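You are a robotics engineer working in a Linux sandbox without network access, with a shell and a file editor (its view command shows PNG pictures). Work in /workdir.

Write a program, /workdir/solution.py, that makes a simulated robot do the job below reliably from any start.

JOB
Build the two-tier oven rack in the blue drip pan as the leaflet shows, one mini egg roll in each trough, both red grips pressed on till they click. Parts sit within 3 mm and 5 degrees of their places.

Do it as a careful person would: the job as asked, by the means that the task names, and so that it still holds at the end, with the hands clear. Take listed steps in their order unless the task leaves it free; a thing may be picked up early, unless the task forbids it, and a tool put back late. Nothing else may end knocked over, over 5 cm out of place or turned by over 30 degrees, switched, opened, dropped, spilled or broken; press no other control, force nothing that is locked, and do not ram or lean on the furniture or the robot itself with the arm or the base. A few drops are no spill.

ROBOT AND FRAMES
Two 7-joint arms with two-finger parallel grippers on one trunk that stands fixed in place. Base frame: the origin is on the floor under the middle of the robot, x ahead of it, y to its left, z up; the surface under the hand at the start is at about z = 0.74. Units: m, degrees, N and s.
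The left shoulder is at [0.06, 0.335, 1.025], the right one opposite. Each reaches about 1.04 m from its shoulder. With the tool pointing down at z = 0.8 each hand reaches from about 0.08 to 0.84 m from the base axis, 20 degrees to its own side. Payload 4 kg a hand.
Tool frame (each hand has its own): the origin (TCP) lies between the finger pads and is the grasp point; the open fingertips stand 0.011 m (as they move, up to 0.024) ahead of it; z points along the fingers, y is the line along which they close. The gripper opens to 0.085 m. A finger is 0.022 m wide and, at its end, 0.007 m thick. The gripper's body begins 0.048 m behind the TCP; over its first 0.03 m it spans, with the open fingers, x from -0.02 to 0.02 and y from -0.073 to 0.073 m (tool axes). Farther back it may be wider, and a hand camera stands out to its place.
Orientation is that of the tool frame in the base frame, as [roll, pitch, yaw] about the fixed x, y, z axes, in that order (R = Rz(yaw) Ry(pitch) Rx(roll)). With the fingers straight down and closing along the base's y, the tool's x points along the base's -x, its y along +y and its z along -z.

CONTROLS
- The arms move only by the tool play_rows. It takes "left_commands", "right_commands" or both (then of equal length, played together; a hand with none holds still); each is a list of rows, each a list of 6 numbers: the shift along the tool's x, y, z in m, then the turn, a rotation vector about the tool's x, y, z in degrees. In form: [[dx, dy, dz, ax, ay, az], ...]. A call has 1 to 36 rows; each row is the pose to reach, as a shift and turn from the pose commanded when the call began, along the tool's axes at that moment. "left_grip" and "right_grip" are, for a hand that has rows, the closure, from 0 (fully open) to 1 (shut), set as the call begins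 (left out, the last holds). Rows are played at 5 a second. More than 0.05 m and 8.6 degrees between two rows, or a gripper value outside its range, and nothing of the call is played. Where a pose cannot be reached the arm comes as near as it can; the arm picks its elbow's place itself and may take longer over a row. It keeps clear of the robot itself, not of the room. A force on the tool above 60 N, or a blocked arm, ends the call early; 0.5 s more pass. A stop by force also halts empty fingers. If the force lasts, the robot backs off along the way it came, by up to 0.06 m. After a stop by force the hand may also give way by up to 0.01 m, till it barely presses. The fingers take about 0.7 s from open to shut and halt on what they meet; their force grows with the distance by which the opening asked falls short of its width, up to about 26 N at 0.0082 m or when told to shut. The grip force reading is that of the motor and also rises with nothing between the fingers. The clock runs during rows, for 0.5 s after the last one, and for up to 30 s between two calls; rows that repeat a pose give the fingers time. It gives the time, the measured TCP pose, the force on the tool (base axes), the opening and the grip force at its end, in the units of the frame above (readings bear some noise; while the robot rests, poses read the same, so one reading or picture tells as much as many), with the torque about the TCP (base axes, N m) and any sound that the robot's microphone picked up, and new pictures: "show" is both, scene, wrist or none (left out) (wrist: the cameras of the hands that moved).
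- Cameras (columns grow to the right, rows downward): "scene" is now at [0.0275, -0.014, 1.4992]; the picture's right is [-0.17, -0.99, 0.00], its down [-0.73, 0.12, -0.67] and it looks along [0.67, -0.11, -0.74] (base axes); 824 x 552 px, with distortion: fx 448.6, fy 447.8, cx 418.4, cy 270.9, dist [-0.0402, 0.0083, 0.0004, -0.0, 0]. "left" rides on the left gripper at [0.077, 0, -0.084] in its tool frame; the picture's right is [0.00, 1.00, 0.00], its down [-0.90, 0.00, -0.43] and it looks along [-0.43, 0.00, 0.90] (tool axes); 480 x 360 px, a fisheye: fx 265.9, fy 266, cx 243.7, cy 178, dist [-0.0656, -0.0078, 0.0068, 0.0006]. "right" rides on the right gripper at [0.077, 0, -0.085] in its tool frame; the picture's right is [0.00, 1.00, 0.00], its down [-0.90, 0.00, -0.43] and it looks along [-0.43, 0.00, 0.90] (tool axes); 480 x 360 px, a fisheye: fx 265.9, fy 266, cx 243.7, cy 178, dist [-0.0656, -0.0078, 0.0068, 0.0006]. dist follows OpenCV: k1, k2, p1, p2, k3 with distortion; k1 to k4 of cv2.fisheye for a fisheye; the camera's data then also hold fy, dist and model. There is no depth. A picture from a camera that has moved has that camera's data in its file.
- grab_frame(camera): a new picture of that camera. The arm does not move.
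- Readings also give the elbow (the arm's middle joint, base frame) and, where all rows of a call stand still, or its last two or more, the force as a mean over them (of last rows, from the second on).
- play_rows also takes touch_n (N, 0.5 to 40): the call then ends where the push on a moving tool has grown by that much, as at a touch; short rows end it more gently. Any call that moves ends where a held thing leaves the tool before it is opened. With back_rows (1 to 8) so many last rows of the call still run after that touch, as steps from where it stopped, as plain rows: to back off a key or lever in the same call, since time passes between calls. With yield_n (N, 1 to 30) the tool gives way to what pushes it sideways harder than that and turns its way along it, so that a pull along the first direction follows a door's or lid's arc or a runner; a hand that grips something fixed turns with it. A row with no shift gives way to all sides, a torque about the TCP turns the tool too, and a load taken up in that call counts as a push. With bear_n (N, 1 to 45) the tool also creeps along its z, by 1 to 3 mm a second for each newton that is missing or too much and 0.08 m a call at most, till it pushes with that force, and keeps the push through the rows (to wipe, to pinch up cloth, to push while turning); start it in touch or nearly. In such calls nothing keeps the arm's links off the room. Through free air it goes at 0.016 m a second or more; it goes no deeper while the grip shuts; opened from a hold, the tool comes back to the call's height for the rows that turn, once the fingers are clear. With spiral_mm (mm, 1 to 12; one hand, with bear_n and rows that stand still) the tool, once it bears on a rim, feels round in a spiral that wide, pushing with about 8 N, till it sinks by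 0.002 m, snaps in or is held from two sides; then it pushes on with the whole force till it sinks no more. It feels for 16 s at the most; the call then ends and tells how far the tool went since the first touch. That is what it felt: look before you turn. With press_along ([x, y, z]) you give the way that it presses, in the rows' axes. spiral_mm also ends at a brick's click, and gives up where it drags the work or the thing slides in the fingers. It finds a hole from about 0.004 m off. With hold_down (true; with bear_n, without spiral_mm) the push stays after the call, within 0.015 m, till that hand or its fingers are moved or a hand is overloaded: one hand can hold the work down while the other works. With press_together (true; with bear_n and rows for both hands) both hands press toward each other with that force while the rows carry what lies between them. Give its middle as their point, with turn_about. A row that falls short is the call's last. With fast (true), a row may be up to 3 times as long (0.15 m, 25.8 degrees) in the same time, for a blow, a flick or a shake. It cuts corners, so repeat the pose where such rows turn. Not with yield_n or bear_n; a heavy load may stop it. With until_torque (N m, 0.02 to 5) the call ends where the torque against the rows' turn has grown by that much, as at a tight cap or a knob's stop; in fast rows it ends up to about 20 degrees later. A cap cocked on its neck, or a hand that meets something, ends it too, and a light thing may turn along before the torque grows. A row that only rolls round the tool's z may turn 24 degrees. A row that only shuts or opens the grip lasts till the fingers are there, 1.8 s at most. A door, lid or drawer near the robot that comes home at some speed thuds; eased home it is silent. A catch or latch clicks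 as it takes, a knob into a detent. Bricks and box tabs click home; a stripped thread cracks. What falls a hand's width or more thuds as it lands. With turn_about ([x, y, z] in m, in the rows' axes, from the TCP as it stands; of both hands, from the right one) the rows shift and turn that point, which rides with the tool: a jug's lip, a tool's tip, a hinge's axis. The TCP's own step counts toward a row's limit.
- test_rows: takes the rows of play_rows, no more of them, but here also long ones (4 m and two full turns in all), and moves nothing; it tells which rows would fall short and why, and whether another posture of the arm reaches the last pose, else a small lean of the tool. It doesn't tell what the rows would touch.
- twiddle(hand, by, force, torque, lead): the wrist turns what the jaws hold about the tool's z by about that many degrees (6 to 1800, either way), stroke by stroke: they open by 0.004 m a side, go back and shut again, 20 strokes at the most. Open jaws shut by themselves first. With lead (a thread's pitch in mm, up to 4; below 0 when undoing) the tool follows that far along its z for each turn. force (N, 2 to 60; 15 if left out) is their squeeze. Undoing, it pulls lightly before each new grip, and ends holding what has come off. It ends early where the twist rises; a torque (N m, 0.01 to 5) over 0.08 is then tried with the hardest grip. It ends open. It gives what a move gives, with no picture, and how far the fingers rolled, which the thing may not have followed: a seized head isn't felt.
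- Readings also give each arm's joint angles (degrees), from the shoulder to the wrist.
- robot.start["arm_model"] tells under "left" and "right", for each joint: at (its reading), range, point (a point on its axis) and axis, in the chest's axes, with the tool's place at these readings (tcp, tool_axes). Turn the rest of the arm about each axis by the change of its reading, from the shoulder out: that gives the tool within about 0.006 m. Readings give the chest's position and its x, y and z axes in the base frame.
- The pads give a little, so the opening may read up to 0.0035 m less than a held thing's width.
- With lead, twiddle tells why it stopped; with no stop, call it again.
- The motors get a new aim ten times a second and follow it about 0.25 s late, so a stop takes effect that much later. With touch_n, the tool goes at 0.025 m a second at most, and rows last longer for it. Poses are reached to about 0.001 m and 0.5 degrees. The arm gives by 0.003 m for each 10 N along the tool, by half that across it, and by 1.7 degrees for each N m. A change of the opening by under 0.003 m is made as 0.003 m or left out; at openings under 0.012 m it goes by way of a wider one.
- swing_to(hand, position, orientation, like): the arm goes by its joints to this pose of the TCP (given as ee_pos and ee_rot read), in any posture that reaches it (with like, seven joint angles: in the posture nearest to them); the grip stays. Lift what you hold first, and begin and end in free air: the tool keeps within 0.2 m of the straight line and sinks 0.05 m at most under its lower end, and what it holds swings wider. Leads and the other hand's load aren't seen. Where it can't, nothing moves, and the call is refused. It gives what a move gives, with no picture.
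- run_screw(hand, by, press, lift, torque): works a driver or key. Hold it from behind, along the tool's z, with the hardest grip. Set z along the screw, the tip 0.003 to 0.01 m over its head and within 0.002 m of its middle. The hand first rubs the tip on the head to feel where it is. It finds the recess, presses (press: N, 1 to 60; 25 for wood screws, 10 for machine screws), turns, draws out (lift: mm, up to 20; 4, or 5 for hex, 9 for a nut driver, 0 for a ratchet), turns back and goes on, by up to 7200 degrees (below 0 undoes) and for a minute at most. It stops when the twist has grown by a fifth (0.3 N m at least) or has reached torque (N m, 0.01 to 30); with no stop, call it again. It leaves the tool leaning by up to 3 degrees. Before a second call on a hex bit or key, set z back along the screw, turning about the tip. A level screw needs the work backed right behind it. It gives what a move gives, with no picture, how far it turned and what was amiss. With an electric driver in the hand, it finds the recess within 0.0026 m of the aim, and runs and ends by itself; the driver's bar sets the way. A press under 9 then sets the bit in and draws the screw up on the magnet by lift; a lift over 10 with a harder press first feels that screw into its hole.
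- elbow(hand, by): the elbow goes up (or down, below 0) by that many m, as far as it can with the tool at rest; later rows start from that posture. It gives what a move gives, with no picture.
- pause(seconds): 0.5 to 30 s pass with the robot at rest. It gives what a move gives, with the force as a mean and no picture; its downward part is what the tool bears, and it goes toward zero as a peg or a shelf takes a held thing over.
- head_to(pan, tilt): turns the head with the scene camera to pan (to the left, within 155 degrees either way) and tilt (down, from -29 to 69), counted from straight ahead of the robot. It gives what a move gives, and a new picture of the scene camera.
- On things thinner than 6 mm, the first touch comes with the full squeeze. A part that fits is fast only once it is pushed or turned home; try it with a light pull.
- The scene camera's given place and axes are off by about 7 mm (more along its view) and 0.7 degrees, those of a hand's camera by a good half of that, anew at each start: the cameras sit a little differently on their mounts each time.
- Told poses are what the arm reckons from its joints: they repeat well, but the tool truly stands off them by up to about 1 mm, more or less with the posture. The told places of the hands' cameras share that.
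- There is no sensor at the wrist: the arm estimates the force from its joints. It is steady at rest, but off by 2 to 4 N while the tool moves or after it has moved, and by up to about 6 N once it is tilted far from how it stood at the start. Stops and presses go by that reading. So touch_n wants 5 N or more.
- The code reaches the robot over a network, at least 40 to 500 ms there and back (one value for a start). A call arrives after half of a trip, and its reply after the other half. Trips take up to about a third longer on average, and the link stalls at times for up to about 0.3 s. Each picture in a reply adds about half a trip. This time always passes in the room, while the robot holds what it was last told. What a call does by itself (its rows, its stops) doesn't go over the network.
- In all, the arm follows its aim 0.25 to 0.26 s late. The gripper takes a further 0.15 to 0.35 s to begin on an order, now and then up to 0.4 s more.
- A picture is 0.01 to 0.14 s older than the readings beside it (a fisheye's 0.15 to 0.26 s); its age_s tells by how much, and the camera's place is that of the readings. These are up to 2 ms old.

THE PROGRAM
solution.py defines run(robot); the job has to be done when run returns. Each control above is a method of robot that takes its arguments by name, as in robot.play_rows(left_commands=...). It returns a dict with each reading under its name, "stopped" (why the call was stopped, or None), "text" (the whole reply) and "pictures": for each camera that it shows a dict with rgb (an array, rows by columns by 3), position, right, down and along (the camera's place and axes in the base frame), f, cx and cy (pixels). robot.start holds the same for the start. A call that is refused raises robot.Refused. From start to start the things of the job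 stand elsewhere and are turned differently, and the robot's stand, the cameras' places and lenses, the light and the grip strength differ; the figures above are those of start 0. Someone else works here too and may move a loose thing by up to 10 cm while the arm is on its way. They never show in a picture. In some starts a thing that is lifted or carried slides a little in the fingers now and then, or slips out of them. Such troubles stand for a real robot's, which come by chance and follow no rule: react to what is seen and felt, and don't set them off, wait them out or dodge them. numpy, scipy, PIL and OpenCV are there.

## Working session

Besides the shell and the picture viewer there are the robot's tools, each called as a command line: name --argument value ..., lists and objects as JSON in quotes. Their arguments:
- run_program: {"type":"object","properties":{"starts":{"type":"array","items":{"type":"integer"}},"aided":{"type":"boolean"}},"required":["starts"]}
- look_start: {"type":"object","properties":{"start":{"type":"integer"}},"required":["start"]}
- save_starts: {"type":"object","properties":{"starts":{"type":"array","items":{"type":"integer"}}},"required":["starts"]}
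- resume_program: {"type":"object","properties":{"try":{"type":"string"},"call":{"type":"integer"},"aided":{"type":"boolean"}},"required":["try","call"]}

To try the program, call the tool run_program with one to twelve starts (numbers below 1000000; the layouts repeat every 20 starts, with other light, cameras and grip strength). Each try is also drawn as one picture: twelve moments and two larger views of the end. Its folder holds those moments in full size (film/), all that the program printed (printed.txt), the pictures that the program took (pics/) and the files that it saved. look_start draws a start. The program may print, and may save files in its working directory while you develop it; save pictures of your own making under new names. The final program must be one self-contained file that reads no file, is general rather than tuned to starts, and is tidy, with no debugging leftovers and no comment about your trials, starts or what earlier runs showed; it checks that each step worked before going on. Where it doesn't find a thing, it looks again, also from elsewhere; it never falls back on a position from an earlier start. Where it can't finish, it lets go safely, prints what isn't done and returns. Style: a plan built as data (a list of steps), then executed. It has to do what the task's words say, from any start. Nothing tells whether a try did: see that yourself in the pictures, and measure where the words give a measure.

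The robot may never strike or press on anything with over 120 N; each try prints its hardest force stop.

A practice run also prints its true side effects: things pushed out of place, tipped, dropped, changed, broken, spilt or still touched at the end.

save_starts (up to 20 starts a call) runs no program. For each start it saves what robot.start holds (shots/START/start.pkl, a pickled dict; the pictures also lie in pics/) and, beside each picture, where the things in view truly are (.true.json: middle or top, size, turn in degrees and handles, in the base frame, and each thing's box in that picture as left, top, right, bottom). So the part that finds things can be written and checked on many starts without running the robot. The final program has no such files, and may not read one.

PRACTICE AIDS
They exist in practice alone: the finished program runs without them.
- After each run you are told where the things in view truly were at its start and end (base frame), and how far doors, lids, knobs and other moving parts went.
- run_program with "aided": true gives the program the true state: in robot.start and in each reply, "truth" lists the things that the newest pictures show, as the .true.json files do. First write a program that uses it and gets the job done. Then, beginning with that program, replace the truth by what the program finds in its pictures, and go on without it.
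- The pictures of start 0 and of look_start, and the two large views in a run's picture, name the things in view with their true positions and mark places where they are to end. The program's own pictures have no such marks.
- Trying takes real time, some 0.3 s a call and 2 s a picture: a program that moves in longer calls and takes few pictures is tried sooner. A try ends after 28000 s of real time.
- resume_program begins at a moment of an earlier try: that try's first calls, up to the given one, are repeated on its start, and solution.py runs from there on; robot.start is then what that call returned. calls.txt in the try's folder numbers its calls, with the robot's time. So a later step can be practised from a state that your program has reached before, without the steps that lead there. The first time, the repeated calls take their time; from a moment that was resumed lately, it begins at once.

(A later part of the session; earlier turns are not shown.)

run_program --starts '[40,41,42,43]' --aided true

```text
start 40: the program ran to its end; ended at 1380 s after 535 calls; force stops 0; side effects: none; picture: runs/043_start40/film.png
truly, at the start (base frame, m): blue drip pan middle [0.626, -0.146, 0.749], turned -76.0 degrees; black lower rack middle [0.457, -0.426, 0.763], turned -94.0 degrees; silver upper rack middle [0.653, -0.443, 0.762], turned -95.0 degrees; rack leg middle [0.479, -0.093, 0.783], turned -99.0 degrees; rack leg middle [0.473, -0.132, 0.783], turned -99.0 degrees; rack leg middle [0.466, -0.172, 0.783], turned -99.0 degrees; rack leg middle [0.459, -0.211, 0.783], turned -99.0 degrees; mini egg roll middle [0.518, 0.224, 0.757], turned 7.0 degrees; mini egg roll middle [0.524, 0.172, 0.757], turned 7.0 degrees; mini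 egg roll middle [0.53, 0.121, 0.757], turned 7.0 degrees; mini egg roll middle [0.536, 0.069, 0.757], turned 7.0 degrees; mini egg roll middle [0.637, 0.238, 0.757], turned 7.0 degrees; mini egg roll middle [0.643, 0.186, 0.757], turned 7.0 degrees; mini egg roll middle [0.649, 0.134, 0.757], turned 7.0 degrees; mini egg roll middle [0.655, 0.083, 0.757], turned 7.0 degrees; red grip middle [0.39, -0.178, 0.748], turned 45.0 degrees
truly, at the end (base frame, m): blue drip pan middle [0.626, -0.146, 0.749], turned -76.0 degrees; black lower rack middle [0.626, -0.145, 0.767], turned -76.0 degrees; silver upper rack middle [0.626, -0.146, 0.838], turned -76.0 degrees; rack leg middle [0.594, -0.257, 0.793], turned -94.0 degrees; rack leg middle [0.546, -0.062, 0.793], turned -94.0 degrees; rack leg middle [0.658, -0.034, 0.793], turned -95.0 degrees; rack leg middle [0.707, -0.229, 0.793], turned -89.0 degrees; mini egg roll middle [0.641, -0.21, 0.769], turned 14.0 degrees; mini egg roll middle [0.632, -0.167, 0.769], turned -166.0 degrees; mini egg roll middle [0.621, -0.125, 0.769], turned 14.0 degrees; mini egg roll middle [0.611, -0.082, 0.769], turned 14.0 degrees; mini egg roll middle [0.633, -0.168, 0.841], turned 14.0 degrees; mini egg roll middle [0.622, -0.125, 0.841], turned 14.0 degrees; mini egg roll middle [0.643, -0.21, 0.841], turned 14.0 degrees; mini egg roll middle [0.611, -0.082, 0.841], turned 14.0 degrees; red grip middle [0.602, -0.049, 0.858], turned -76.0 degrees
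[54] INJECT drop lower rack 0.57 [ 551.44 -275.81  853.41] from base [ -74.46 -129.55  113.41]
[54] lower rack into the pan: injected drop
[55] SLID lower rack (-0.6 1.8 98.4|0.3 t3) in tool [ -0.72  -0.51 -98.41]
[55] lower rack into the pan: the lower rack has slipped out of the hand
[119]    WATCH mini egg roll [0.5, 0.115, 0.758] 79.0 108
[121] egg roll into the lower trough at 22 mm: the egg roll is not where it was
[250] INJECT drop upper rack 0.57 [ 641.38 -297.19  856.6 ] from base [  15.97 -151.52  112.6 ]
[250] upper rack on to the legs: injected drop
[251] SLID upper rack (-8.9 -0.2 95.5|-1.0 t11) in tool [ -8.43  -4.36 -95.42]
[251] check the lower tier: the upper rack has slipped out of the hand
[292] check the lower tier: out of place: egg roll into the lower trough at 66 mm
[339] INJECT drop upper rack 0.70 [ 588.67 -208.06  856.55] from base [-37.1  -61.92 112.55]
[339] upper rack on to the legs: injected drop
[340] SLID upper rack (5.3 6.2 95.5|1.7 t19) in tool [ 12.24   9.08 -94.62]
[340] check the lower tier: the upper rack has slipped out of the hand
[534] VERDICT ok lower rack 1.0/1.0/0 egg roll 1.8/1.8/0 leg 1.1/1.1/0 upper rack 1.0/0.0/0 red grip 0.2/0.2/0
[534] cpu 134 views 175

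start 41: the program ran to its end; ended at 580 s after 266 calls; force stops 0; side effects: none; picture: runs/043_start41/film.png
truly, at the start (base frame, m): blue drip pan middle [0.633, -0.178, 0.749], turned -99.0 degrees; black lower rack middle [0.463, -0.472, 0.763], turned -85.0 degrees; silver upper rack middle [0.702, -0.498, 0.762], turned -1.0 degrees; rack leg middle [0.482, -0.081, 0.783], turned -86.0 degrees; rack leg middle [0.485, -0.121, 0.783], turned -86.0 degrees; rack leg middle [0.487, -0.161, 0.783], turned -86.0 degrees; rack leg middle [0.49, -0.201, 0.783], turned -86.0 degrees; mini egg roll middle [0.446, 0.166, 0.757], turned -1.0 degrees; mini egg roll middle [0.445, 0.114, 0.757], turned -1.0 degrees; mini egg roll middle [0.445, 0.062, 0.757], turned -1.0 degrees; mini egg roll middle [0.444, 0.01, 0.757], turned -1.0 degrees; mini egg roll middle [0.566, 0.164, 0.757], turned -1.0 degrees; mini egg roll middle [0.565, 0.112, 0.757], turned -1.0 degrees; mini egg roll middle [0.565, 0.06, 0.757], turned -1.0 degrees; mini egg roll middle [0.564, 0.008, 0.757], turned -1.0 degrees; red grip middle [0.409, -0.196, 0.748], turned 124.0 degrees
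truly, at the end (base frame, m): blue drip pan middle [0.633, -0.177, 0.749], turned -99.0 degrees; black lower rack middle [0.632, -0.178, 0.767], turned -99.0 degrees; silver upper rack middle [0.664, -0.245, 0.788], turned 59.0 degrees; rack leg middle [0.559, -0.268, 0.793], turned -82.0 degrees; rack leg middle [0.59, -0.071, 0.793], turned -86.0 degrees; rack leg middle [0.705, -0.088, 0.793], turned -75.0 degrees; rack leg middle [0.674, -0.285, 0.793], turned -85.0 degrees; mini egg roll middle [0.446, 0.166, 0.757], turned -1.0 degrees; mini egg roll middle [0.628, -0.2, 0.769], turned -9.0 degrees; mini egg roll middle [0.635, -0.157, 0.769], turned -9.0 degrees; mini egg roll middle [0.642, -0.113, 0.769], turned -9.0 degrees; mini egg roll middle [0.566, 0.164, 0.757], turned -1.0 degrees; mini egg roll middle [0.565, 0.112, 0.757], turned -1.0 degrees; mini egg roll middle [0.565, 0.06, 0.757], turned -1.0 degrees; mini egg roll middle [0.611, -0.242, 0.769], turned -9.0 degrees; red grip middle [0.409, -0.196, 0.748], turned 124.0 degrees
[55] INJECT drop lower rack 0.68 [ 594.09 -247.78  854.33] from base [-38.61 -69.88 114.33]
[55] lower rack into the pan: injected drop
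[56] SLID lower rack (0.4 -7.3 110.3|-0.2 t2) in tool [  -9.82    0.29 -110.13]
[56] lower rack into the pan: the lower rack has slipped out of the hand
[246] INJECT drop upper rack 0.73 [ 647.54 -232.8   931.03] from base [ 15.49 -54.85 187.03]
[246] upper rack on to the legs: injected drop
[247]    WATCH mini egg roll [0.611, -0.242, 0.769] -9.0 12
[247] SLID upper rack (-16.9 13.0 165.0|6.4 t23) in tool [   0.74  -15.54 -165.65]
[247] check the lower tier: the upper rack has slipped out of the hand
[264] check the lower tier: the upper rack cannot be reached
[264] check the lower tier: the upper rack cannot be reached
[264] check the lower tier: the upper rack cannot be reached
[264] check the lower tier: the upper rack cannot be reached
[264] check the lower tier: the upper rack cannot be reached
[264] check the lower tier: the upper rack cannot be reached
[264] check the lower tier: the upper rack cannot be reached
[265] not done: check the lower tier; upper rack on to the legs; red grip on to the tab at -100 mm; red grip on to the tab at 100 mm; egg roll into the upper trough at -66 mm; egg roll into the upper trough at 66 mm; egg roll into the upper trough at -22 mm; egg roll into the upper trough at 22 mm; check the upper tier
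[265] VERDICT CHECK lower rack 1.4/1.4/0 egg roll 73.8/72.9/22 leg 0.9/2.3/0 upper rack 89.5/89.9/22
[265] cpu 72 views 93

start 42: the program ran to its end; ended at 669 s after 308 calls; force stops 0; side effects: none; picture: runs/043_start42/film.png
truly, at the start (base frame, m): blue drip pan middle [0.465, -0.221, 0.749], turned -90.0 degrees; black lower rack middle [0.295, -0.505, 0.763], turned -88.0 degrees; silver upper rack middle [0.483, -0.518, 0.762], turned 74.0 degrees; rack leg middle [0.335, -0.176, 0.783], turned -128.0 degrees; rack leg middle [0.311, -0.208, 0.783], turned -128.0 degrees; rack leg middle [0.286, -0.24, 0.783], turned -128.0 degrees; rack leg middle [0.262, -0.271, 0.783], turned -128.0 degrees; mini egg roll middle [0.344, 0.155, 0.757], turned 17.0 degrees; mini egg roll middle [0.359, 0.106, 0.757], turned 17.0 degrees; mini egg roll middle [0.374, 0.056, 0.757], turned 17.0 degrees; mini egg roll middle [0.389, 0.006, 0.757], turned 17.0 degrees; mini egg roll middle [0.459, 0.19, 0.757], turned 17.0 degrees; mini egg roll middle [0.474, 0.14, 0.757], turned 17.0 degrees; mini egg roll middle [0.489, 0.09, 0.757], turned 17.0 degrees; mini egg roll middle [0.504, 0.041, 0.757], turned 17.0 degrees; red grip middle [0.22, 0.092, 0.748], turned -91.0 degrees
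truly, at the end (base frame, m): blue drip pan middle [0.459, -0.221, 0.749], turned -92.0 degrees; black lower rack middle [0.459, -0.22, 0.767], turned -93.0 degrees; silver upper rack middle [0.483, -0.282, 0.785], turned 83.0 degrees; rack leg middle [0.395, -0.317, 0.793], turned -128.0 degrees; rack leg middle [0.407, -0.117, 0.793], turned -131.0 degrees; rack leg middle [0.523, -0.124, 0.793], turned -131.0 degrees; rack leg middle [0.511, -0.323, 0.793], turned -101.0 degrees; mini egg roll middle [0.453, -0.286, 0.769], turned -3.0 degrees; mini egg roll middle [0.456, -0.243, 0.769], turned -3.0 degrees; mini egg roll middle [0.461, -0.199, 0.769], turned -3.0 degrees; mini egg roll middle [0.462, -0.155, 0.769], turned -3.0 degrees; mini egg roll middle [0.459, 0.19, 0.757], turned 17.0 degrees; mini egg roll middle [0.474, 0.14, 0.757], turned 17.0 degrees; mini egg roll middle [0.489, 0.09, 0.757], turned 17.0 degrees; mini egg roll middle [0.504, 0.041, 0.757], turned 17.0 degrees; red grip middle [0.22, 0.092, 0.748], turned -91.0 degrees
[54]    text ['stopped in row 4 (right hand): the held thing left the tool; the commanded pose is now the measured one']
[54] lower rack into the pan: stopped in row 4 (right hand): the held thing left the tool; the commanded pose is now the measured one
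[55] SLID lower rack (5.2 6.2 113.4|-2.5 t0) in tool [  25.64    5.01 -110.65]
[55] lower rack into the pan: the lower rack has slipped out of the hand
[235] INJECT drop upper rack 0.72 [ 469.31 -295.46  856.35] from base [  3.78 -73.69 112.35]
[235] upper rack on to the legs: injected drop
[236] SLID upper rack (-24.1 -12.5 93.3|0.8 t20) in tool [-22.21 -25.42 -91.06]
[236] check the lower tier: the upper rack has slipped out of the hand
[262] check the lower tier: the fingers did not close on the upper rack
[271] check the lower tier: the fingers did not close on the upper rack
[278] check the lower tier: the fingers did not close on the upper rack
[285] check the lower tier: the fingers did not close on the upper rack
[292] check the lower tier: the fingers did not close on the upper rack
[299] check the lower tier: the fingers did not close on the upper rack
[306] check the lower tier: the fingers did not close on the upper rack
[307] not done: check the lower tier; upper rack on to the legs; red grip on to the tab at -100 mm; red grip on to the tab at 100 mm; egg roll into the upper trough at -66 mm; egg roll into the upper trough at 66 mm; egg roll into the upper trough at -22 mm; egg roll into the upper trough at 22 mm; check the upper tier
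[307] VERDICT CHECK lower rack 1.0/1.0/1 egg roll 68.0/72.1/4 leg 1.2/3.2/0 upper rack 85.0/84.3/5
[307] cpu 70 views 102

start 43: the program ran to its end; ended at 1330 s after 540 calls; force stops 0; side effects: none; picture: runs/043_start43/film.png
truly, at the start (base frame, m): blue drip pan middle [0.54, -0.193, 0.749], turned -94.0 degrees; black lower rack middle [0.354, -0.491, 0.763], turned 115.0 degrees; silver upper rack middle [0.545, -0.485, 0.762], turned -90.0 degrees; rack leg middle [0.374, -0.063, 0.783], turned -93.0 degrees; rack leg middle [0.372, -0.103, 0.783], turned -93.0 degrees; rack leg middle [0.37, -0.143, 0.783], turned -93.0 degrees; rack leg middle [0.367, -0.183, 0.783], turned -93.0 degrees; mini egg roll middle [0.383, 0.187, 0.757], turned -4.0 degrees; mini egg roll middle [0.379, 0.135, 0.757], turned -4.0 degrees; mini egg roll middle [0.376, 0.084, 0.757], turned -4.0 degrees; mini egg roll middle [0.372, 0.032, 0.757], turned -4.0 degrees; mini egg roll middle [0.503, 0.179, 0.757], turned -4.0 degrees; mini egg roll middle [0.499, 0.127, 0.757], turned -4.0 degrees; mini egg roll middle [0.495, 0.075, 0.757], turned -4.0 degrees; mini egg roll middle [0.492, 0.023, 0.757], turned -4.0 degrees; red grip middle [0.36, -0.269, 0.748], turned 63.0 degrees
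truly, at the end (base frame, m): blue drip pan middle [0.54, -0.193, 0.749], turned -94.0 degrees; black lower rack middle [0.538, -0.191, 0.767], turned 86.0 degrees; silver upper rack middle [0.546, -0.485, 0.762], turned -90.0 degrees; rack leg middle [0.473, -0.286, 0.793], turned -102.0 degrees; rack leg middle [0.487, -0.087, 0.793], turned -97.0 degrees; rack leg middle [0.603, -0.095, 0.793], turned -97.0 degrees; rack leg middle [0.589, -0.295, 0.793], turned -102.0 degrees; mini egg roll middle [0.383, 0.187, 0.757], turned -4.0 degrees; mini egg roll middle [0.532, -0.256, 0.769], turned -4.0 degrees; mini egg roll middle [0.539, -0.168, 0.769], turned -4.0 degrees; mini egg roll middle [0.543, -0.124, 0.769], turned -4.0 degrees; mini egg roll middle [0.503, 0.179, 0.757], turned -4.0 degrees; mini egg roll middle [0.499, 0.127, 0.757], turned -4.0 degrees; mini egg roll middle [0.495, 0.075, 0.757], turned -4.0 degrees; mini egg roll middle [0.536, -0.212, 0.769], turned -4.0 degrees; red grip middle [0.36, -0.269, 0.748], turned 63.0 degrees
[53]    text ['heard: thud']
[55] INJECT drop lower rack 0.56 [ 458.51 -327.11  854.27] from base [ -81.8  -134.67  114.27]
[55] lower rack into the pan: injected drop
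[56] SLID lower rack (-11.3 15.0 107.2|5.8 t4) in tool [  29.47   -4.15 -104.71]
[56] lower rack into the pan: the lower rack has slipped out of the hand
[230]    text ['heard: thud']
[232] INJECT drop upper rack 0.65 [ 542.64 -293.55  856.62] from base [   2.01 -101.11  112.62]
[232] upper rack on to the legs: injected drop
[233] SLID upper rack (5.8 5.6 89.5|6.2 t14) in tool [ 13.63   5.09 -88.7 ]
[233] check the lower tier: the upper rack has slipped out of the hand
[258] SLID upper rack (-0.5 -4.7 0.2|-0.6 t13) in tool [-3.74  0.01 -2.83]
[279] INJECT drop upper rack 0.66 [ 539.62 -297.25  856.42] from base [   1.83 -105.05  112.42]
[279] upper rack on to the legs: injected drop
[280] SLID upper rack (2.5 -0.1 90.4|8.9 t11) in tool [ -0.72  -1.   -90.43]
[280] check the lower tier: the upper rack has slipped out of the hand
[335] upper rack on to the legs: the upper rack sits 3.4 mm off its place, or askew
[370] upper rack on to the legs: the upper rack sits 3.1 mm off its place, or askew
[424] upper rack on to the legs: the upper rack sits 3.1 mm off its place, or askew
[446]    WATCH silver upper rack [0.472, -0.452, 0.762] -89.0 0
[446] upper rack on to the legs: the upper rack has moved
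[485] upper rack on to the legs: the upper rack sits 3.2 mm off its place, or askew
[521] upper rack on to the legs: the upper rack sits 3.1 mm off its place, or askew
[539] not done: upper rack on to the legs; red grip on to the tab at -100 mm; red grip on to the tab at 100 mm; egg roll into the upper trough at -66 mm; egg roll into the upper trough at 66 mm; egg roll into the upper trough at -22 mm; egg roll into the upper trough at 22 mm; check the upper tier
[539] VERDICT CHECK lower rack 2.8/2.8/0 egg roll 295.4/72.1/4 leg 0.7/3.5/0 upper rack 303.8/301.8/4
[539] cpu 133 views 184
```

```bash
cd /workdir; ls; wc -l src/*.py; cat mk.sh; cat mki.sh; ls tries 2>/dev/null | tail -5
```

```text
L.sh
__pycache__
dev.py
ed.py
exp_drop.py
exp_gap.py
exp_roll.py
exp_w2.py
exp_wedge.py
inj.py
main.py
mk.sh
mki.sh
off.py
pics
py.sh
runs
shots
solution.py
src
src_c4
src_c5
src_c6
src_c7
start0
tmp
xlib.py
xvis.py
   83 src/a_geometry.py
  207 src/b_shapes.py
  253 src/c_vision.py
  198 src/d_arm.py
  276 src/e_bench.py
  462 src/f_job.py
 1479 total
#!/bin/sh
# mk.sh dev|final
cd /workdir; cat src/a_*.py src/b_*.py src/c_*.py src/d_*.py src/e_*.py src/f_*.py > main.py
if [ "$1" = final ]; then cp main.py solution.py; else cat main.py dev.py > solution.py; fi
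python -c "import solution"
#!/bin/sh
# mki.sh seed "faults dict"
cd /workdir; ./mk.sh dev; (cat main.py dev.py; echo "SEED = $1"; echo "FAULTS = $2"; sed 's/^RNG = .*/RNG = random.Random()/' inj.py) > solution.py; python -c "import solution"
```

```bash
cd /workdir; cat src/f_job.py
```

```text
# ---------------------------------------------------------------- choosing a grasp

STEEPEST = -0.49             # the tool's z points down by at least this much


@dataclass
class Move:
    """A grasp (the tool in the part's frame) and where it takes the part."""
    cost: float
    hold: Hold
    grasp: np.ndarray
    goal: np.ndarray


def grasps(pose, holds):
    """Every way to come at a part lying so from above: its hold and the tool's pose in the part's frame."""
    for hold, sign in product(holds, (1, -1)):
        y = sign * pose[:3, :3] @ hold.axis
        if abs(y[2]) < 0.37:
            z = (y[2] * y - Z) / np.sqrt(1 - y[2] ** 2)
            frame = moved(hold.point)
            frame[:3, :3] = pose[:3, :3].T @ np.c_[np.cross(y, z), y, z]
            for lean in range(-50, 61, 5):
                yield hold, backed(frame @ turned('y', lean), fingertip(hold.width) - hold.depth)


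def awkwardness(tool, shape, hold, others):
    """What it costs to have the hand at this pose, and just short of it."""
    if tool[2, 2] > STEEPEST:
        return np.inf
    cost = (np.degrees(np.arccos(-tool[2, 2].clip(-1, 1))) / 35) ** 2 + (tool[2, 1] / 0.25) ** 2
    cost += max(strain(tool), strain(backed(tool, shape.standoff)), strain(raised(tool, 0.09)))
    if cost < 100:
        cost += crowding(carried(tool, finger_points(hold.opening)), others, 0.01)
        cost += crowding(carried(tool, BODY), [*others, TABLE_TOP], 0.025)
    return cost


def above_floor(grasp, hold, shape, pose):
    """The grasp, drawn back till the fingertips clear what the part stands on at this pose."""
    reach = hold.width / 2 + 0.007
    tips = np.array(list(product((-0.011, 0.011), (-reach, reach), (fingertip(hold.width),))))
    tool = pose @ grasp
    short = Part(shape, pose).bottom + 0.002 - carried(tool, tips)[:, 2].min()
    return backed(grasp, max(0, short) / max(-tool[2, 2], 0.5))


# ---------------------------------------------------------------- handling

@dataclass(frozen=True)
class Step:
    words: str
    action: str
    shape: Shape = None
    base: Shape = None
    offset: tuple = None     # where the part belongs in the base's frame, in mm

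    @property
    def local(self):
        return moved(np.array(self.offset) * MM)


@dataclass
class Fit:
    """How a shape goes home."""
    action: str
    yaws: tuple              # the turns on its base that are all right
    entry: float             # how far above its place it first meets the base
    hover: float             # how far above its place it waits for a last look
    within: tuple            # how near its place it has to be seen afterward, in m and degrees


FITS = {LOWER: Fit('rest', (0, 180), 0.015, 0.11, (0.0025, 2)),
        ROLL: Fit('lay', (90, 270), 0.012, 0.06, (0.0025, 4)),
        LEG: Fit('plug', tuple(range(0, 360, 10)), 0.014, 0.045, (0.003, 5)),
        UPPER: Fit('rest', (0, 180), 0.014, 0.04, (0.003, 2)),
        GRIP: Fit('click', (0, 180), 0.016, 0.04, (0.003, 5))}
DITHER = [(0, 0), (0, 0), (1.5, 0), (-1.5, 0), (0, 1.5), (0, -1.5), (2, 2), (-2, -2), (2, -2), (-2, 2)]
INSPECTION = [(-90, 0.2), (-170, 0.2), (-250, 0.2), (-130, 0.17), (-210, 0.17)]      # heading and distance
IN_HAND_SLACK = np.array([0.003, 0.0003, 0.003, 0.3, 4, 0.3])
WEDGE_GAP = 0.0254           # asked for from shut, it leaves the jaws a millimetre narrower than a roll


def in_place(part, goal, strictly=False):
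    """Whether the part sits at its goal, either way round."""
    distance, angle = np.multiply(FITS[part.shape].within, 0.75 if strictly else 1)
    axis = 2 if part.shape is LEG else 0
    return (norm(part.place - goal[:3, 3]) < distance
            and abs(part.pose[:3, axis] @ goal[:3, axis]) > np.cos(np.radians(angle)))


class Builder(Bench):
    def __init__(self, robot):
        super().__init__(robot)
        self.done = {}           # each finished step and its part
        self.vacated = None      # where the racks lay
        self.move = self.origin = self.local = None

    def best_move(self, part, pose, goals, holds):
        """The least awkward grasp that takes the part from pose to one of the goals."""
        shape, others = part.shape, self.others(part)
        beside = [other for other in others if other.shape is not SUPPORTS.get(shape, shape in FRAMES and LEAFLET)]
        starts = []
        for hold, grasp in grasps(pose, holds):
            if min((goal @ grasp)[2, 2] for goal in (goals[0], goals[-1])) < STEEPEST:
                grasp = above_floor(grasp, hold, shape, pose)
                starts.append((awkwardness(pose @ grasp, shape, hold, beside), hold, grasp))
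        best = Move(np.inf, None, None, None)
        for cost, hold, grasp in sorted(starts, key=itemgetter(0)):
            if cost >= min(best.cost, 100):
                break
            for goal in goals:
                total = cost + awkwardness(goal @ grasp, shape, hold, others) + apart(pose, goal)[1] / 400
                if total < best.cost:
                    best = Move(total, hold, above_floor(grasp, hold, shape, goal), goal)
        return best

    def take(self, part, move, base=None):
        """Has a last look at the part, grasps it and lifts it clear; base is what it is to be built on."""
        shape, hold = part.shape, move.hold
        if move.cost > 40:
            raise Trouble(f'the {shape.name} cannot be reached')
        if shape is ROLL:
            self.arm.open_to(0)
        self.travel(backed(part.pose @ move.grasp, shape.standoff), WEDGE_GAP if shape is ROLL else hold.opening)
        self.relocate(part, self.look(), lying(0.006, 5))
        tool = part.pose @ move.grasp
        self.arm.feel_to(raised(tool, 0.024) if shape is ROLL else backed(tool, 0.035))
        empty = self.arm.gap
        if not self.unmoved(part):
            raise Trouble(f'the {shape.name} has moved')
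        if not (self.wedge(tool) if shape is ROLL else self.pinch(tool)) or not self.gripping(hold):
            self.let_go(hold.opening, shape.standoff)
            raise Trouble(f'the fingers did not close on the {shape.name}')
        self.held, self.move, self.origin = part, move, part.pose
        self.local = inv(base.pose) @ move.goal if base else None
        self.in_hand = moved((inv(self.arm.tool) @ tool)[:3, 3] * (1, 0, 1)) @ inv(move.grasp)
        self.arm.glide(raised(self.arm.aim, 0.035), stride=0.007)
        if shape is ROLL and self.arm.gap < empty + 0.00015:
            self.slipped()

    def unmoved(self, part):
        found = self.sight(part, [self.look()], lying(0.002, 2))
        return convincing(found, 0.4) and close(found.pose, part.pose, 0.003, 4)

    def come_in(self, tool, force, stride):
        """Tells whether the fingers get to their place without meeting something."""
        self.arm.touch(tool, force=force, stride=stride)
        return apart(self.arm.tool, tool)[0] < 0.003

    def wedge(self, tool):
        """Slides the set jaws down over a roll, which holds it without a dent."""
        there = self.come_in(tool, 14, 0.002)
        short = (self.arm.tool - tool)[2, 3]
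        if there and short > 0.0008:
            self.arm.touch(raised(self.arm.aim, -short), force=8)
        return there

    def pinch(self, tool):
        there = self.come_in(tool, 8, 0.005)
        if there:
            self.arm.open_to(0)
        return there

    def gripping(self, hold):
        return abs(self.arm.gap - hold.width + 0.001) < 0.004

    def let_go(self, gap, distance):
        if self.held:
            self.held.pose = self.arm.tool @ self.in_hand
        self.held = None
        self.arm.open_to(gap)
        self.arm.settle(backed(self.arm.tool, distance))

    def slipped(self):
        part, self.held = self.held, None
        part.pose = self.arm.tool @ self.in_hand
        self.lose(part)
        raise Trouble(f'the {part.shape.name} has slipped out of the hand')

    def check_hold(self, view):
        """Makes sure that the part is still in the hand, and corrects its pose there."""
        part, hold = self.held, self.move.hold
        view = View(view.picture, view.tool, view.gap, view.lens)
        if not self.gripping(hold) or part.shape is ROLL and not stands_out([view], part):
            self.slipped()
        if part.shape not in (ROLL, LEG):
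            found = best_match([view], part.looks, part.pose, (-0.005 * Z, -0.01 * Z), slack=IN_HAND_SLACK,
                               pivot=view.tool @ moved((fingertip(hold.width) - 0.008) * Z))
            if convincing(found):
                part.pose, self.in_hand = found.pose, inv(view.tool) @ found.pose

    def tool_for(self, goal):
        return goal @ inv(self.in_hand)

    def short_of(self, goal):
        return (self.arm.tool @ self.in_hand)[2, 3] - goal[2, 3]

    def lower(self, goal, entry, force):
        """Lowers the part on to its place till it touches; tells how far above the place it stopped."""
        tool = self.tool_for(goal)
        self.arm.settle(raised(tool, entry + 0.015))
        for _ in range(2):
            self.arm.touch(raised(tool, -0.003), force=force)
            if self.short_of(goal) < 0.003:
                break
        return self.short_of(goal)

    def lay(self, goal, entry):
        tool = self.tool_for(goal)
        self.arm.settle(raised(tool, entry + 0.015), stride=0.015)
        self.arm.touch(raised(tool, 0.002), force=6, stride=0.004)
        return self.short_of(goal) < 0.006

    def rest(self, goal, entry):
        return self.lower(goal, entry, 7) < 0.003

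    def plug(self, goal, entry):
        if self.lower(goal, entry, 8) > 0.004:
            self.gauge(goal, entry)
            if self.lower(goal, entry, 8) > 0.007:
                self.arm.bear(8, 3, spiral_mm=6)
        return -0.002 < self.short_of(goal) < 0.007

    def gauge(self, goal, entry):
        """Feels on the rim of the socket how far the leg has slid down in the fingers."""
        self.arm.glide(raised(self.arm.aim, entry + 0.004), stride=0.01)
        inward = (self.one(LOWER).place - goal[:3, 3]) * (1, 1, 0)
        rim = moved(0.007 * inward / norm(inward) + entry * Z) @ goal
        slide = np.clip(self.lower(rim, 0, 8), 0, 0.02)
        self.in_hand = moved(-slide * self.arm.tool[2, :3]) @ self.in_hand
        self.arm.glide(raised(self.arm.aim, 0.005), stride=0.01)

    def click(self, goal, entry):
        self.arm.heard = ''
        if self.lower(goal, entry, 7) > 0.007:
            return False
        for force in (17, 23, 30):
            self.arm.bear(force, 10)
            if 'snap' in self.arm.heard or 'click' in self.arm.heard:
                return True
        return False

    def seat(self, base, local):
        """Brings the held part to its place on the base, aiming anew after each miss."""
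        shape = self.held.shape
        fit = FITS[shape]
        self.travel(raised(self.tool_for(base.pose @ local), fit.hover))
        for aside in DITHER:
            view = self.look()
            self.check_hold(view)
            self.relocate(self.one(PAN) if shape in FRAMES else base, view, lying(0.002, 1))
            goal = base.pose @ moved(np.r_[aside, 0] * MM) @ local
            if getattr(self, fit.action)(goal, fit.entry):
                return
            self.arm.glide(raised(self.arm.tool, fit.hover - self.short_of(goal)), stride=0.01)
        self.set_down(self.origin)
        raise Trouble(f'the {shape.name} does not go into its place')

    def centred(self, rack):
        return raised(facing(self.one(PAN).pose, rack.pose[:3, 0]), rack.place[2] - TABLE)

    def centre(self, part, rack):
        """Draws the rack to the middle of the pan by the part, which is seated but still between the jaws."""
        pan, seated = self.one(PAN), self.arm.tool
        self.arm.glide(raised(self.arm.aim, 0.0025))
        part.pose = raised(part.pose, (self.arm.tool - seated)[2, 3])
        points = carried(part.pose, blocks(part.shape)[2])
        for _ in range(3):
            view = self.look()
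            if not all(self.seen(frame, [view], lying(0.003, 2)) for frame in (pan, rack)):
                return
            back = self.centred(rack) @ inv(rack.pose)
            if norm(carried(back, points) - points, axis=1).max() < 0.0009:
                return
            self.arm.glide(back @ self.arm.aim)
            rack.pose = back @ rack.pose

    def set_down(self, goal):
        part = self.held
        self.travel(raised(self.tool_for(goal), 0.03))
        (self.lay if part.shape is ROLL else self.rest)(goal, 0.005)
        self.let_go(self.move.hold.opening, part.shape.standoff)
        part.pose = goal

    def stage_poses(self, rest):
        """Poses on the stretch of table that the two racks have left free."""
        spots = np.linspace(*self.vacated, 9)[1::2, :2, 3]
        return [moved([*spot, TABLE]) @ turned('z', yaw) @ rest for spot, yaw in product(spots, range(0, 360, 30))]

    def find_slot(self, grip):
        """Looks at one of the two faces where the grip's slot may be, and turns its pose to suit."""
        def wish(heading, lean, sight):
            return beyond(abs(sight @ grip.pose[:3, 2]), 0.62, 1, 0.05) + ((heading - self.arm.stance[5]) / 200) ** 2

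        view = self.look_as(wish, grip.place, 0.17)
        self.relocate(grip, view, lying(0.006, 5))
        if (view.camera[:3, 3] - grip.place) @ grip.pose[:3, 2] > 0:
            grip.pose = grip.pose @ turned('y', 180)
        face = box(range(-2, 3), (-16, -15, 15, 16, *range(-9, 10, 3)), (-14,)).reshape(5, -1, 3)
        red = sample(view.picture['rgb'][..., 0].astype(np.float32),
                     view.pixels(carried(inv(view.camera) @ grip.pose, face)))
        if (red[:, 4:].mean(axis=1) / red[:, :4].min(axis=1)).min() > 0.8:
            grip.pose = grip.pose @ turned('y', 180)

    def stand_up(self, grip):
        """Turns the grip over, a quarter turn at a time, till it stands on its slot."""
        for _ in range(6):
            self.find_slot(grip)
            if grip.pose[2, 2] > 0.9:
                return
            flat = abs(grip.pose[2, 2]) < 0.7 and abs(grip.pose[2, 0]) > 0.7
            rests = [GRIP.rests[1]] if flat else [GRIP.rests[0], GRIP.rests[0] @ turned('z', 180)]
            goals = [pose for rest in rests for pose in self.stage_poses(rest)]
            move = self.best_move(grip, grip.pose, goals, GRIP.holds[1:] if flat else GRIP.holds)
            if move.cost > 5.5 and flat:
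                as_it_lies = GRIP.rests[0] @ turned('z', 180 * (grip.pose[2, 0] > 0))
                ready = min(self.stage_poses(as_it_lies), key=lambda pose: self.best_move(
                    grip, pose, [move.goal] if move.hold else goals, GRIP.holds[1:]).cost)
                if not close(ready, grip.pose, 0.02, 20):
                    move = self.best_move(grip, grip.pose, [ready], GRIP.holds)
            self.take(grip, move)
            self.set_down(move.goal)
        raise Trouble('the red grip does not come to stand on its slot')

    def fetch(self, step):
        """Takes up a part for this step, first of all one that lies in the way, in the grasp that suits its place."""
        shape, base = step.shape, self.one(step.base)
        if self.loose(shape) and min(part.snags for part in self.loose(shape)) > 1:
            self.lose(self.loose(shape)[0])
        if self.missing(shape):
            self.find(shape)
        part = min(self.loose(shape), key=lambda part: (
            part.snags - 2 * (norm(part.place - base.place) < 0.12), norm(part.place - SHOULDER)))
        part.snags += 1
        if shape is GRIP:
            self.stand_up(part)
        goals = [base.pose @ step.local @ turned('z', yaw) for yaw in FITS[shape].yaws]
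        poses = [part.pose, part.pose @ turned('x', 180)] if part.looks is LEG_LYING else [part.pose]
        moves = [self.best_move(part, pose, goals, shape.holds[:1] if shape is GRIP else shape.holds) for pose in poses]
        part.pose, move = min(zip(poses, moves), key=lambda option: option[1].cost)
        self.take(part, move, base)

    def prepare(self, _):
        """Finds the parts and learns the camera."""
        self.arm.park_left(np.array([0.35, 0.5]))
        self.arm.go_home()
        self.parts, self.fixtures = [], [TRUNK]
        self.survey([PAN, LOWER])
        pan = self.one(PAN)
        self.middle = pan.place.copy()
        self.fixtures.append(Part(LEAFLET, moved(self.middle + 0.11 * X) @ turned('y', 25)))
        self.calibrate()
        self.relocate(pan, self.look_at(pan.place, 0.24, -90), lying(0.01, 5))
        self.survey([UPPER, ROLL, GRIP, LEG])
        self.fixtures += [Part(SUPPORTS[part.shape], part.pose) for part in self.parts if part.shape in SUPPORTS]
        self.vacated = [self.one(rack).pose for rack in (LOWER, UPPER)]
        self.as_laid_out = False

    def build(self, step):
        """Takes one part to its place and makes sure that it sits there."""
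        shape, base = step.shape, self.one(step.base)
        if self.held:
            self.check_hold(self.look())
            if self.local is None:
                self.set_down(self.move.goal)
        if not self.held:
            self.fetch(step)
        part = self.held
        self.seat(base, self.local)
        self.held, part.pose = None, base.pose @ self.local
        if shape in (LOWER, LEG, UPPER):
            with suppress(Trouble):
                self.centre(part, part if shape in FRAMES else base)
        self.let_go(self.move.hold.width + 0.007, shape.standoff)
        part.pose = base.pose @ self.local
        if shape is not GRIP:    # a grip has told by its click
            self.check(part, base)
        pose = facing(part.pose, base.pose[:3, 0]) if shape in FRAMES else part.pose
        part.base, part.pose = base, pose
        return part

    def check(self, part, base):
        view = self.look()
        self.relocate(self.one(PAN) if part.shape in FRAMES else base, view, lying(0.002, 1))
        self.relocate(part, view, lying(0.003, 3))
        goal = self.centred(part) if part.shape in FRAMES else base.pose @ self.local
        if not in_place(part, goal, strictly=part.shape in (LOWER, ROLL) and part.snags < 2):
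            off = norm(part.place - goal[:3, 3])
            raise Trouble(f'the {part.shape.name} sits {off / MM:.1f} mm off its place, or askew')

    def uncover(self):
        """Lays the upper rack back on the table, if it is in the hand or has come to rest on something else."""
        if not self.held and self.missing(UPPER):
            self.find(UPPER)
        upper = self.one(UPPER)
        if not self.held and upper.place[2] > TABLE + 0.005:
            spots = [pose @ turned('z', yaw) for pose, yaw in product(self.vacated, (0, 180))]
            self.take(upper, self.best_move(upper, upper.pose, spots, UPPER.holds))
            self.origin = self.move.goal
        if self.held:
            self.check_hold(self.look())
            self.set_down(self.origin)

    def inspect(self, step):
        """Looks a tier over; a roll or leg that no view shows in its place has its step done again."""
        base = self.one(step.base)
        if step.base is LOWER:
            self.uncover()
        doubts = {done: part for done, part in self.done.items()
                  if done.base is step.base and done.shape in (ROLL, LEG)}
        for heading, distance in INSPECTION:
            view = self.look_at(np.mean([part.place for part in doubts.values()], axis=0), distance, heading, 5)
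            self.relocate(base, view, lying(0.002, 1))
            for done, part in list(doubts.items()):
                part.pose = goal = base.pose @ done.local @ turned('z', FITS[part.shape].yaws[0])
                if self.seen(part, [view], lying(0.003, 3)) and in_place(part, goal):
                    del doubts[done]
            if not doubts:
                return
        for done, part in doubts.items():
            del self.done[done]
            self.lose(part)
        raise Trouble('out of place: ' + '; '.join(done.words for done in doubts))


# ---------------------------------------------------------------- the job

PLAN = [
    Step('find the parts', 'prepare'),
    Step('lower rack into the pan', 'build', LOWER, PAN, (0, 0, 4)),
    *[Step(f'egg roll into the lower trough at {x} mm', 'build', ROLL, LOWER, (x, 0, 25)) for x in (-66, -22, 22, 66)],
    *[Step(f'leg into the socket at {x}, {y} mm', 'build', LEG, LOWER, (x, y, 49)) for x, y in SOCKETS],
    Step('check the lower tier', 'inspect', base=LOWER),
    Step('upper rack on to the legs', 'build', UPPER, LOWER, (0, 0, 72)),
    *[Step(f'red grip on to the tab at {x} mm', 'build', GRIP, UPPER, (x, 0, 42)) for x in (-100, 100)],
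    *[Step(f'egg roll into the upper trough at {x} mm', 'build', ROLL, UPPER, (x, 0, 25)) for x in (-66, 66, -22, 22)],
    Step('check the upper tier', 'inspect', base=UPPER),
]
TRIES = 8


def run(robot):
    builder, failures = Builder(robot), Counter()
    while (pending := [step for step in PLAN if step not in builder.done]) and failures[pending[0]] < TRIES:
        step = pending[0]
        try:
            builder.done[step] = getattr(builder, step.action)(step)
            print('done:', step.words)
        except Trouble as trouble:
            failures[step] += 1
            print(f'{step.words}: {trouble}')
            for check in PLAN:
                if check.action == 'inspect' and check.base is step.base:
                    builder.done.pop(check, None)
    with suppress(Trouble):
        if builder.held:
            builder.set_down(builder.origin)
    with suppress(Trouble):
        builder.travel(tool_at((0.42, -0.4, 1.0, 0, 0, -150)))
    if pending:
        print('not done:', '; '.join(step.words for step in pending))
```

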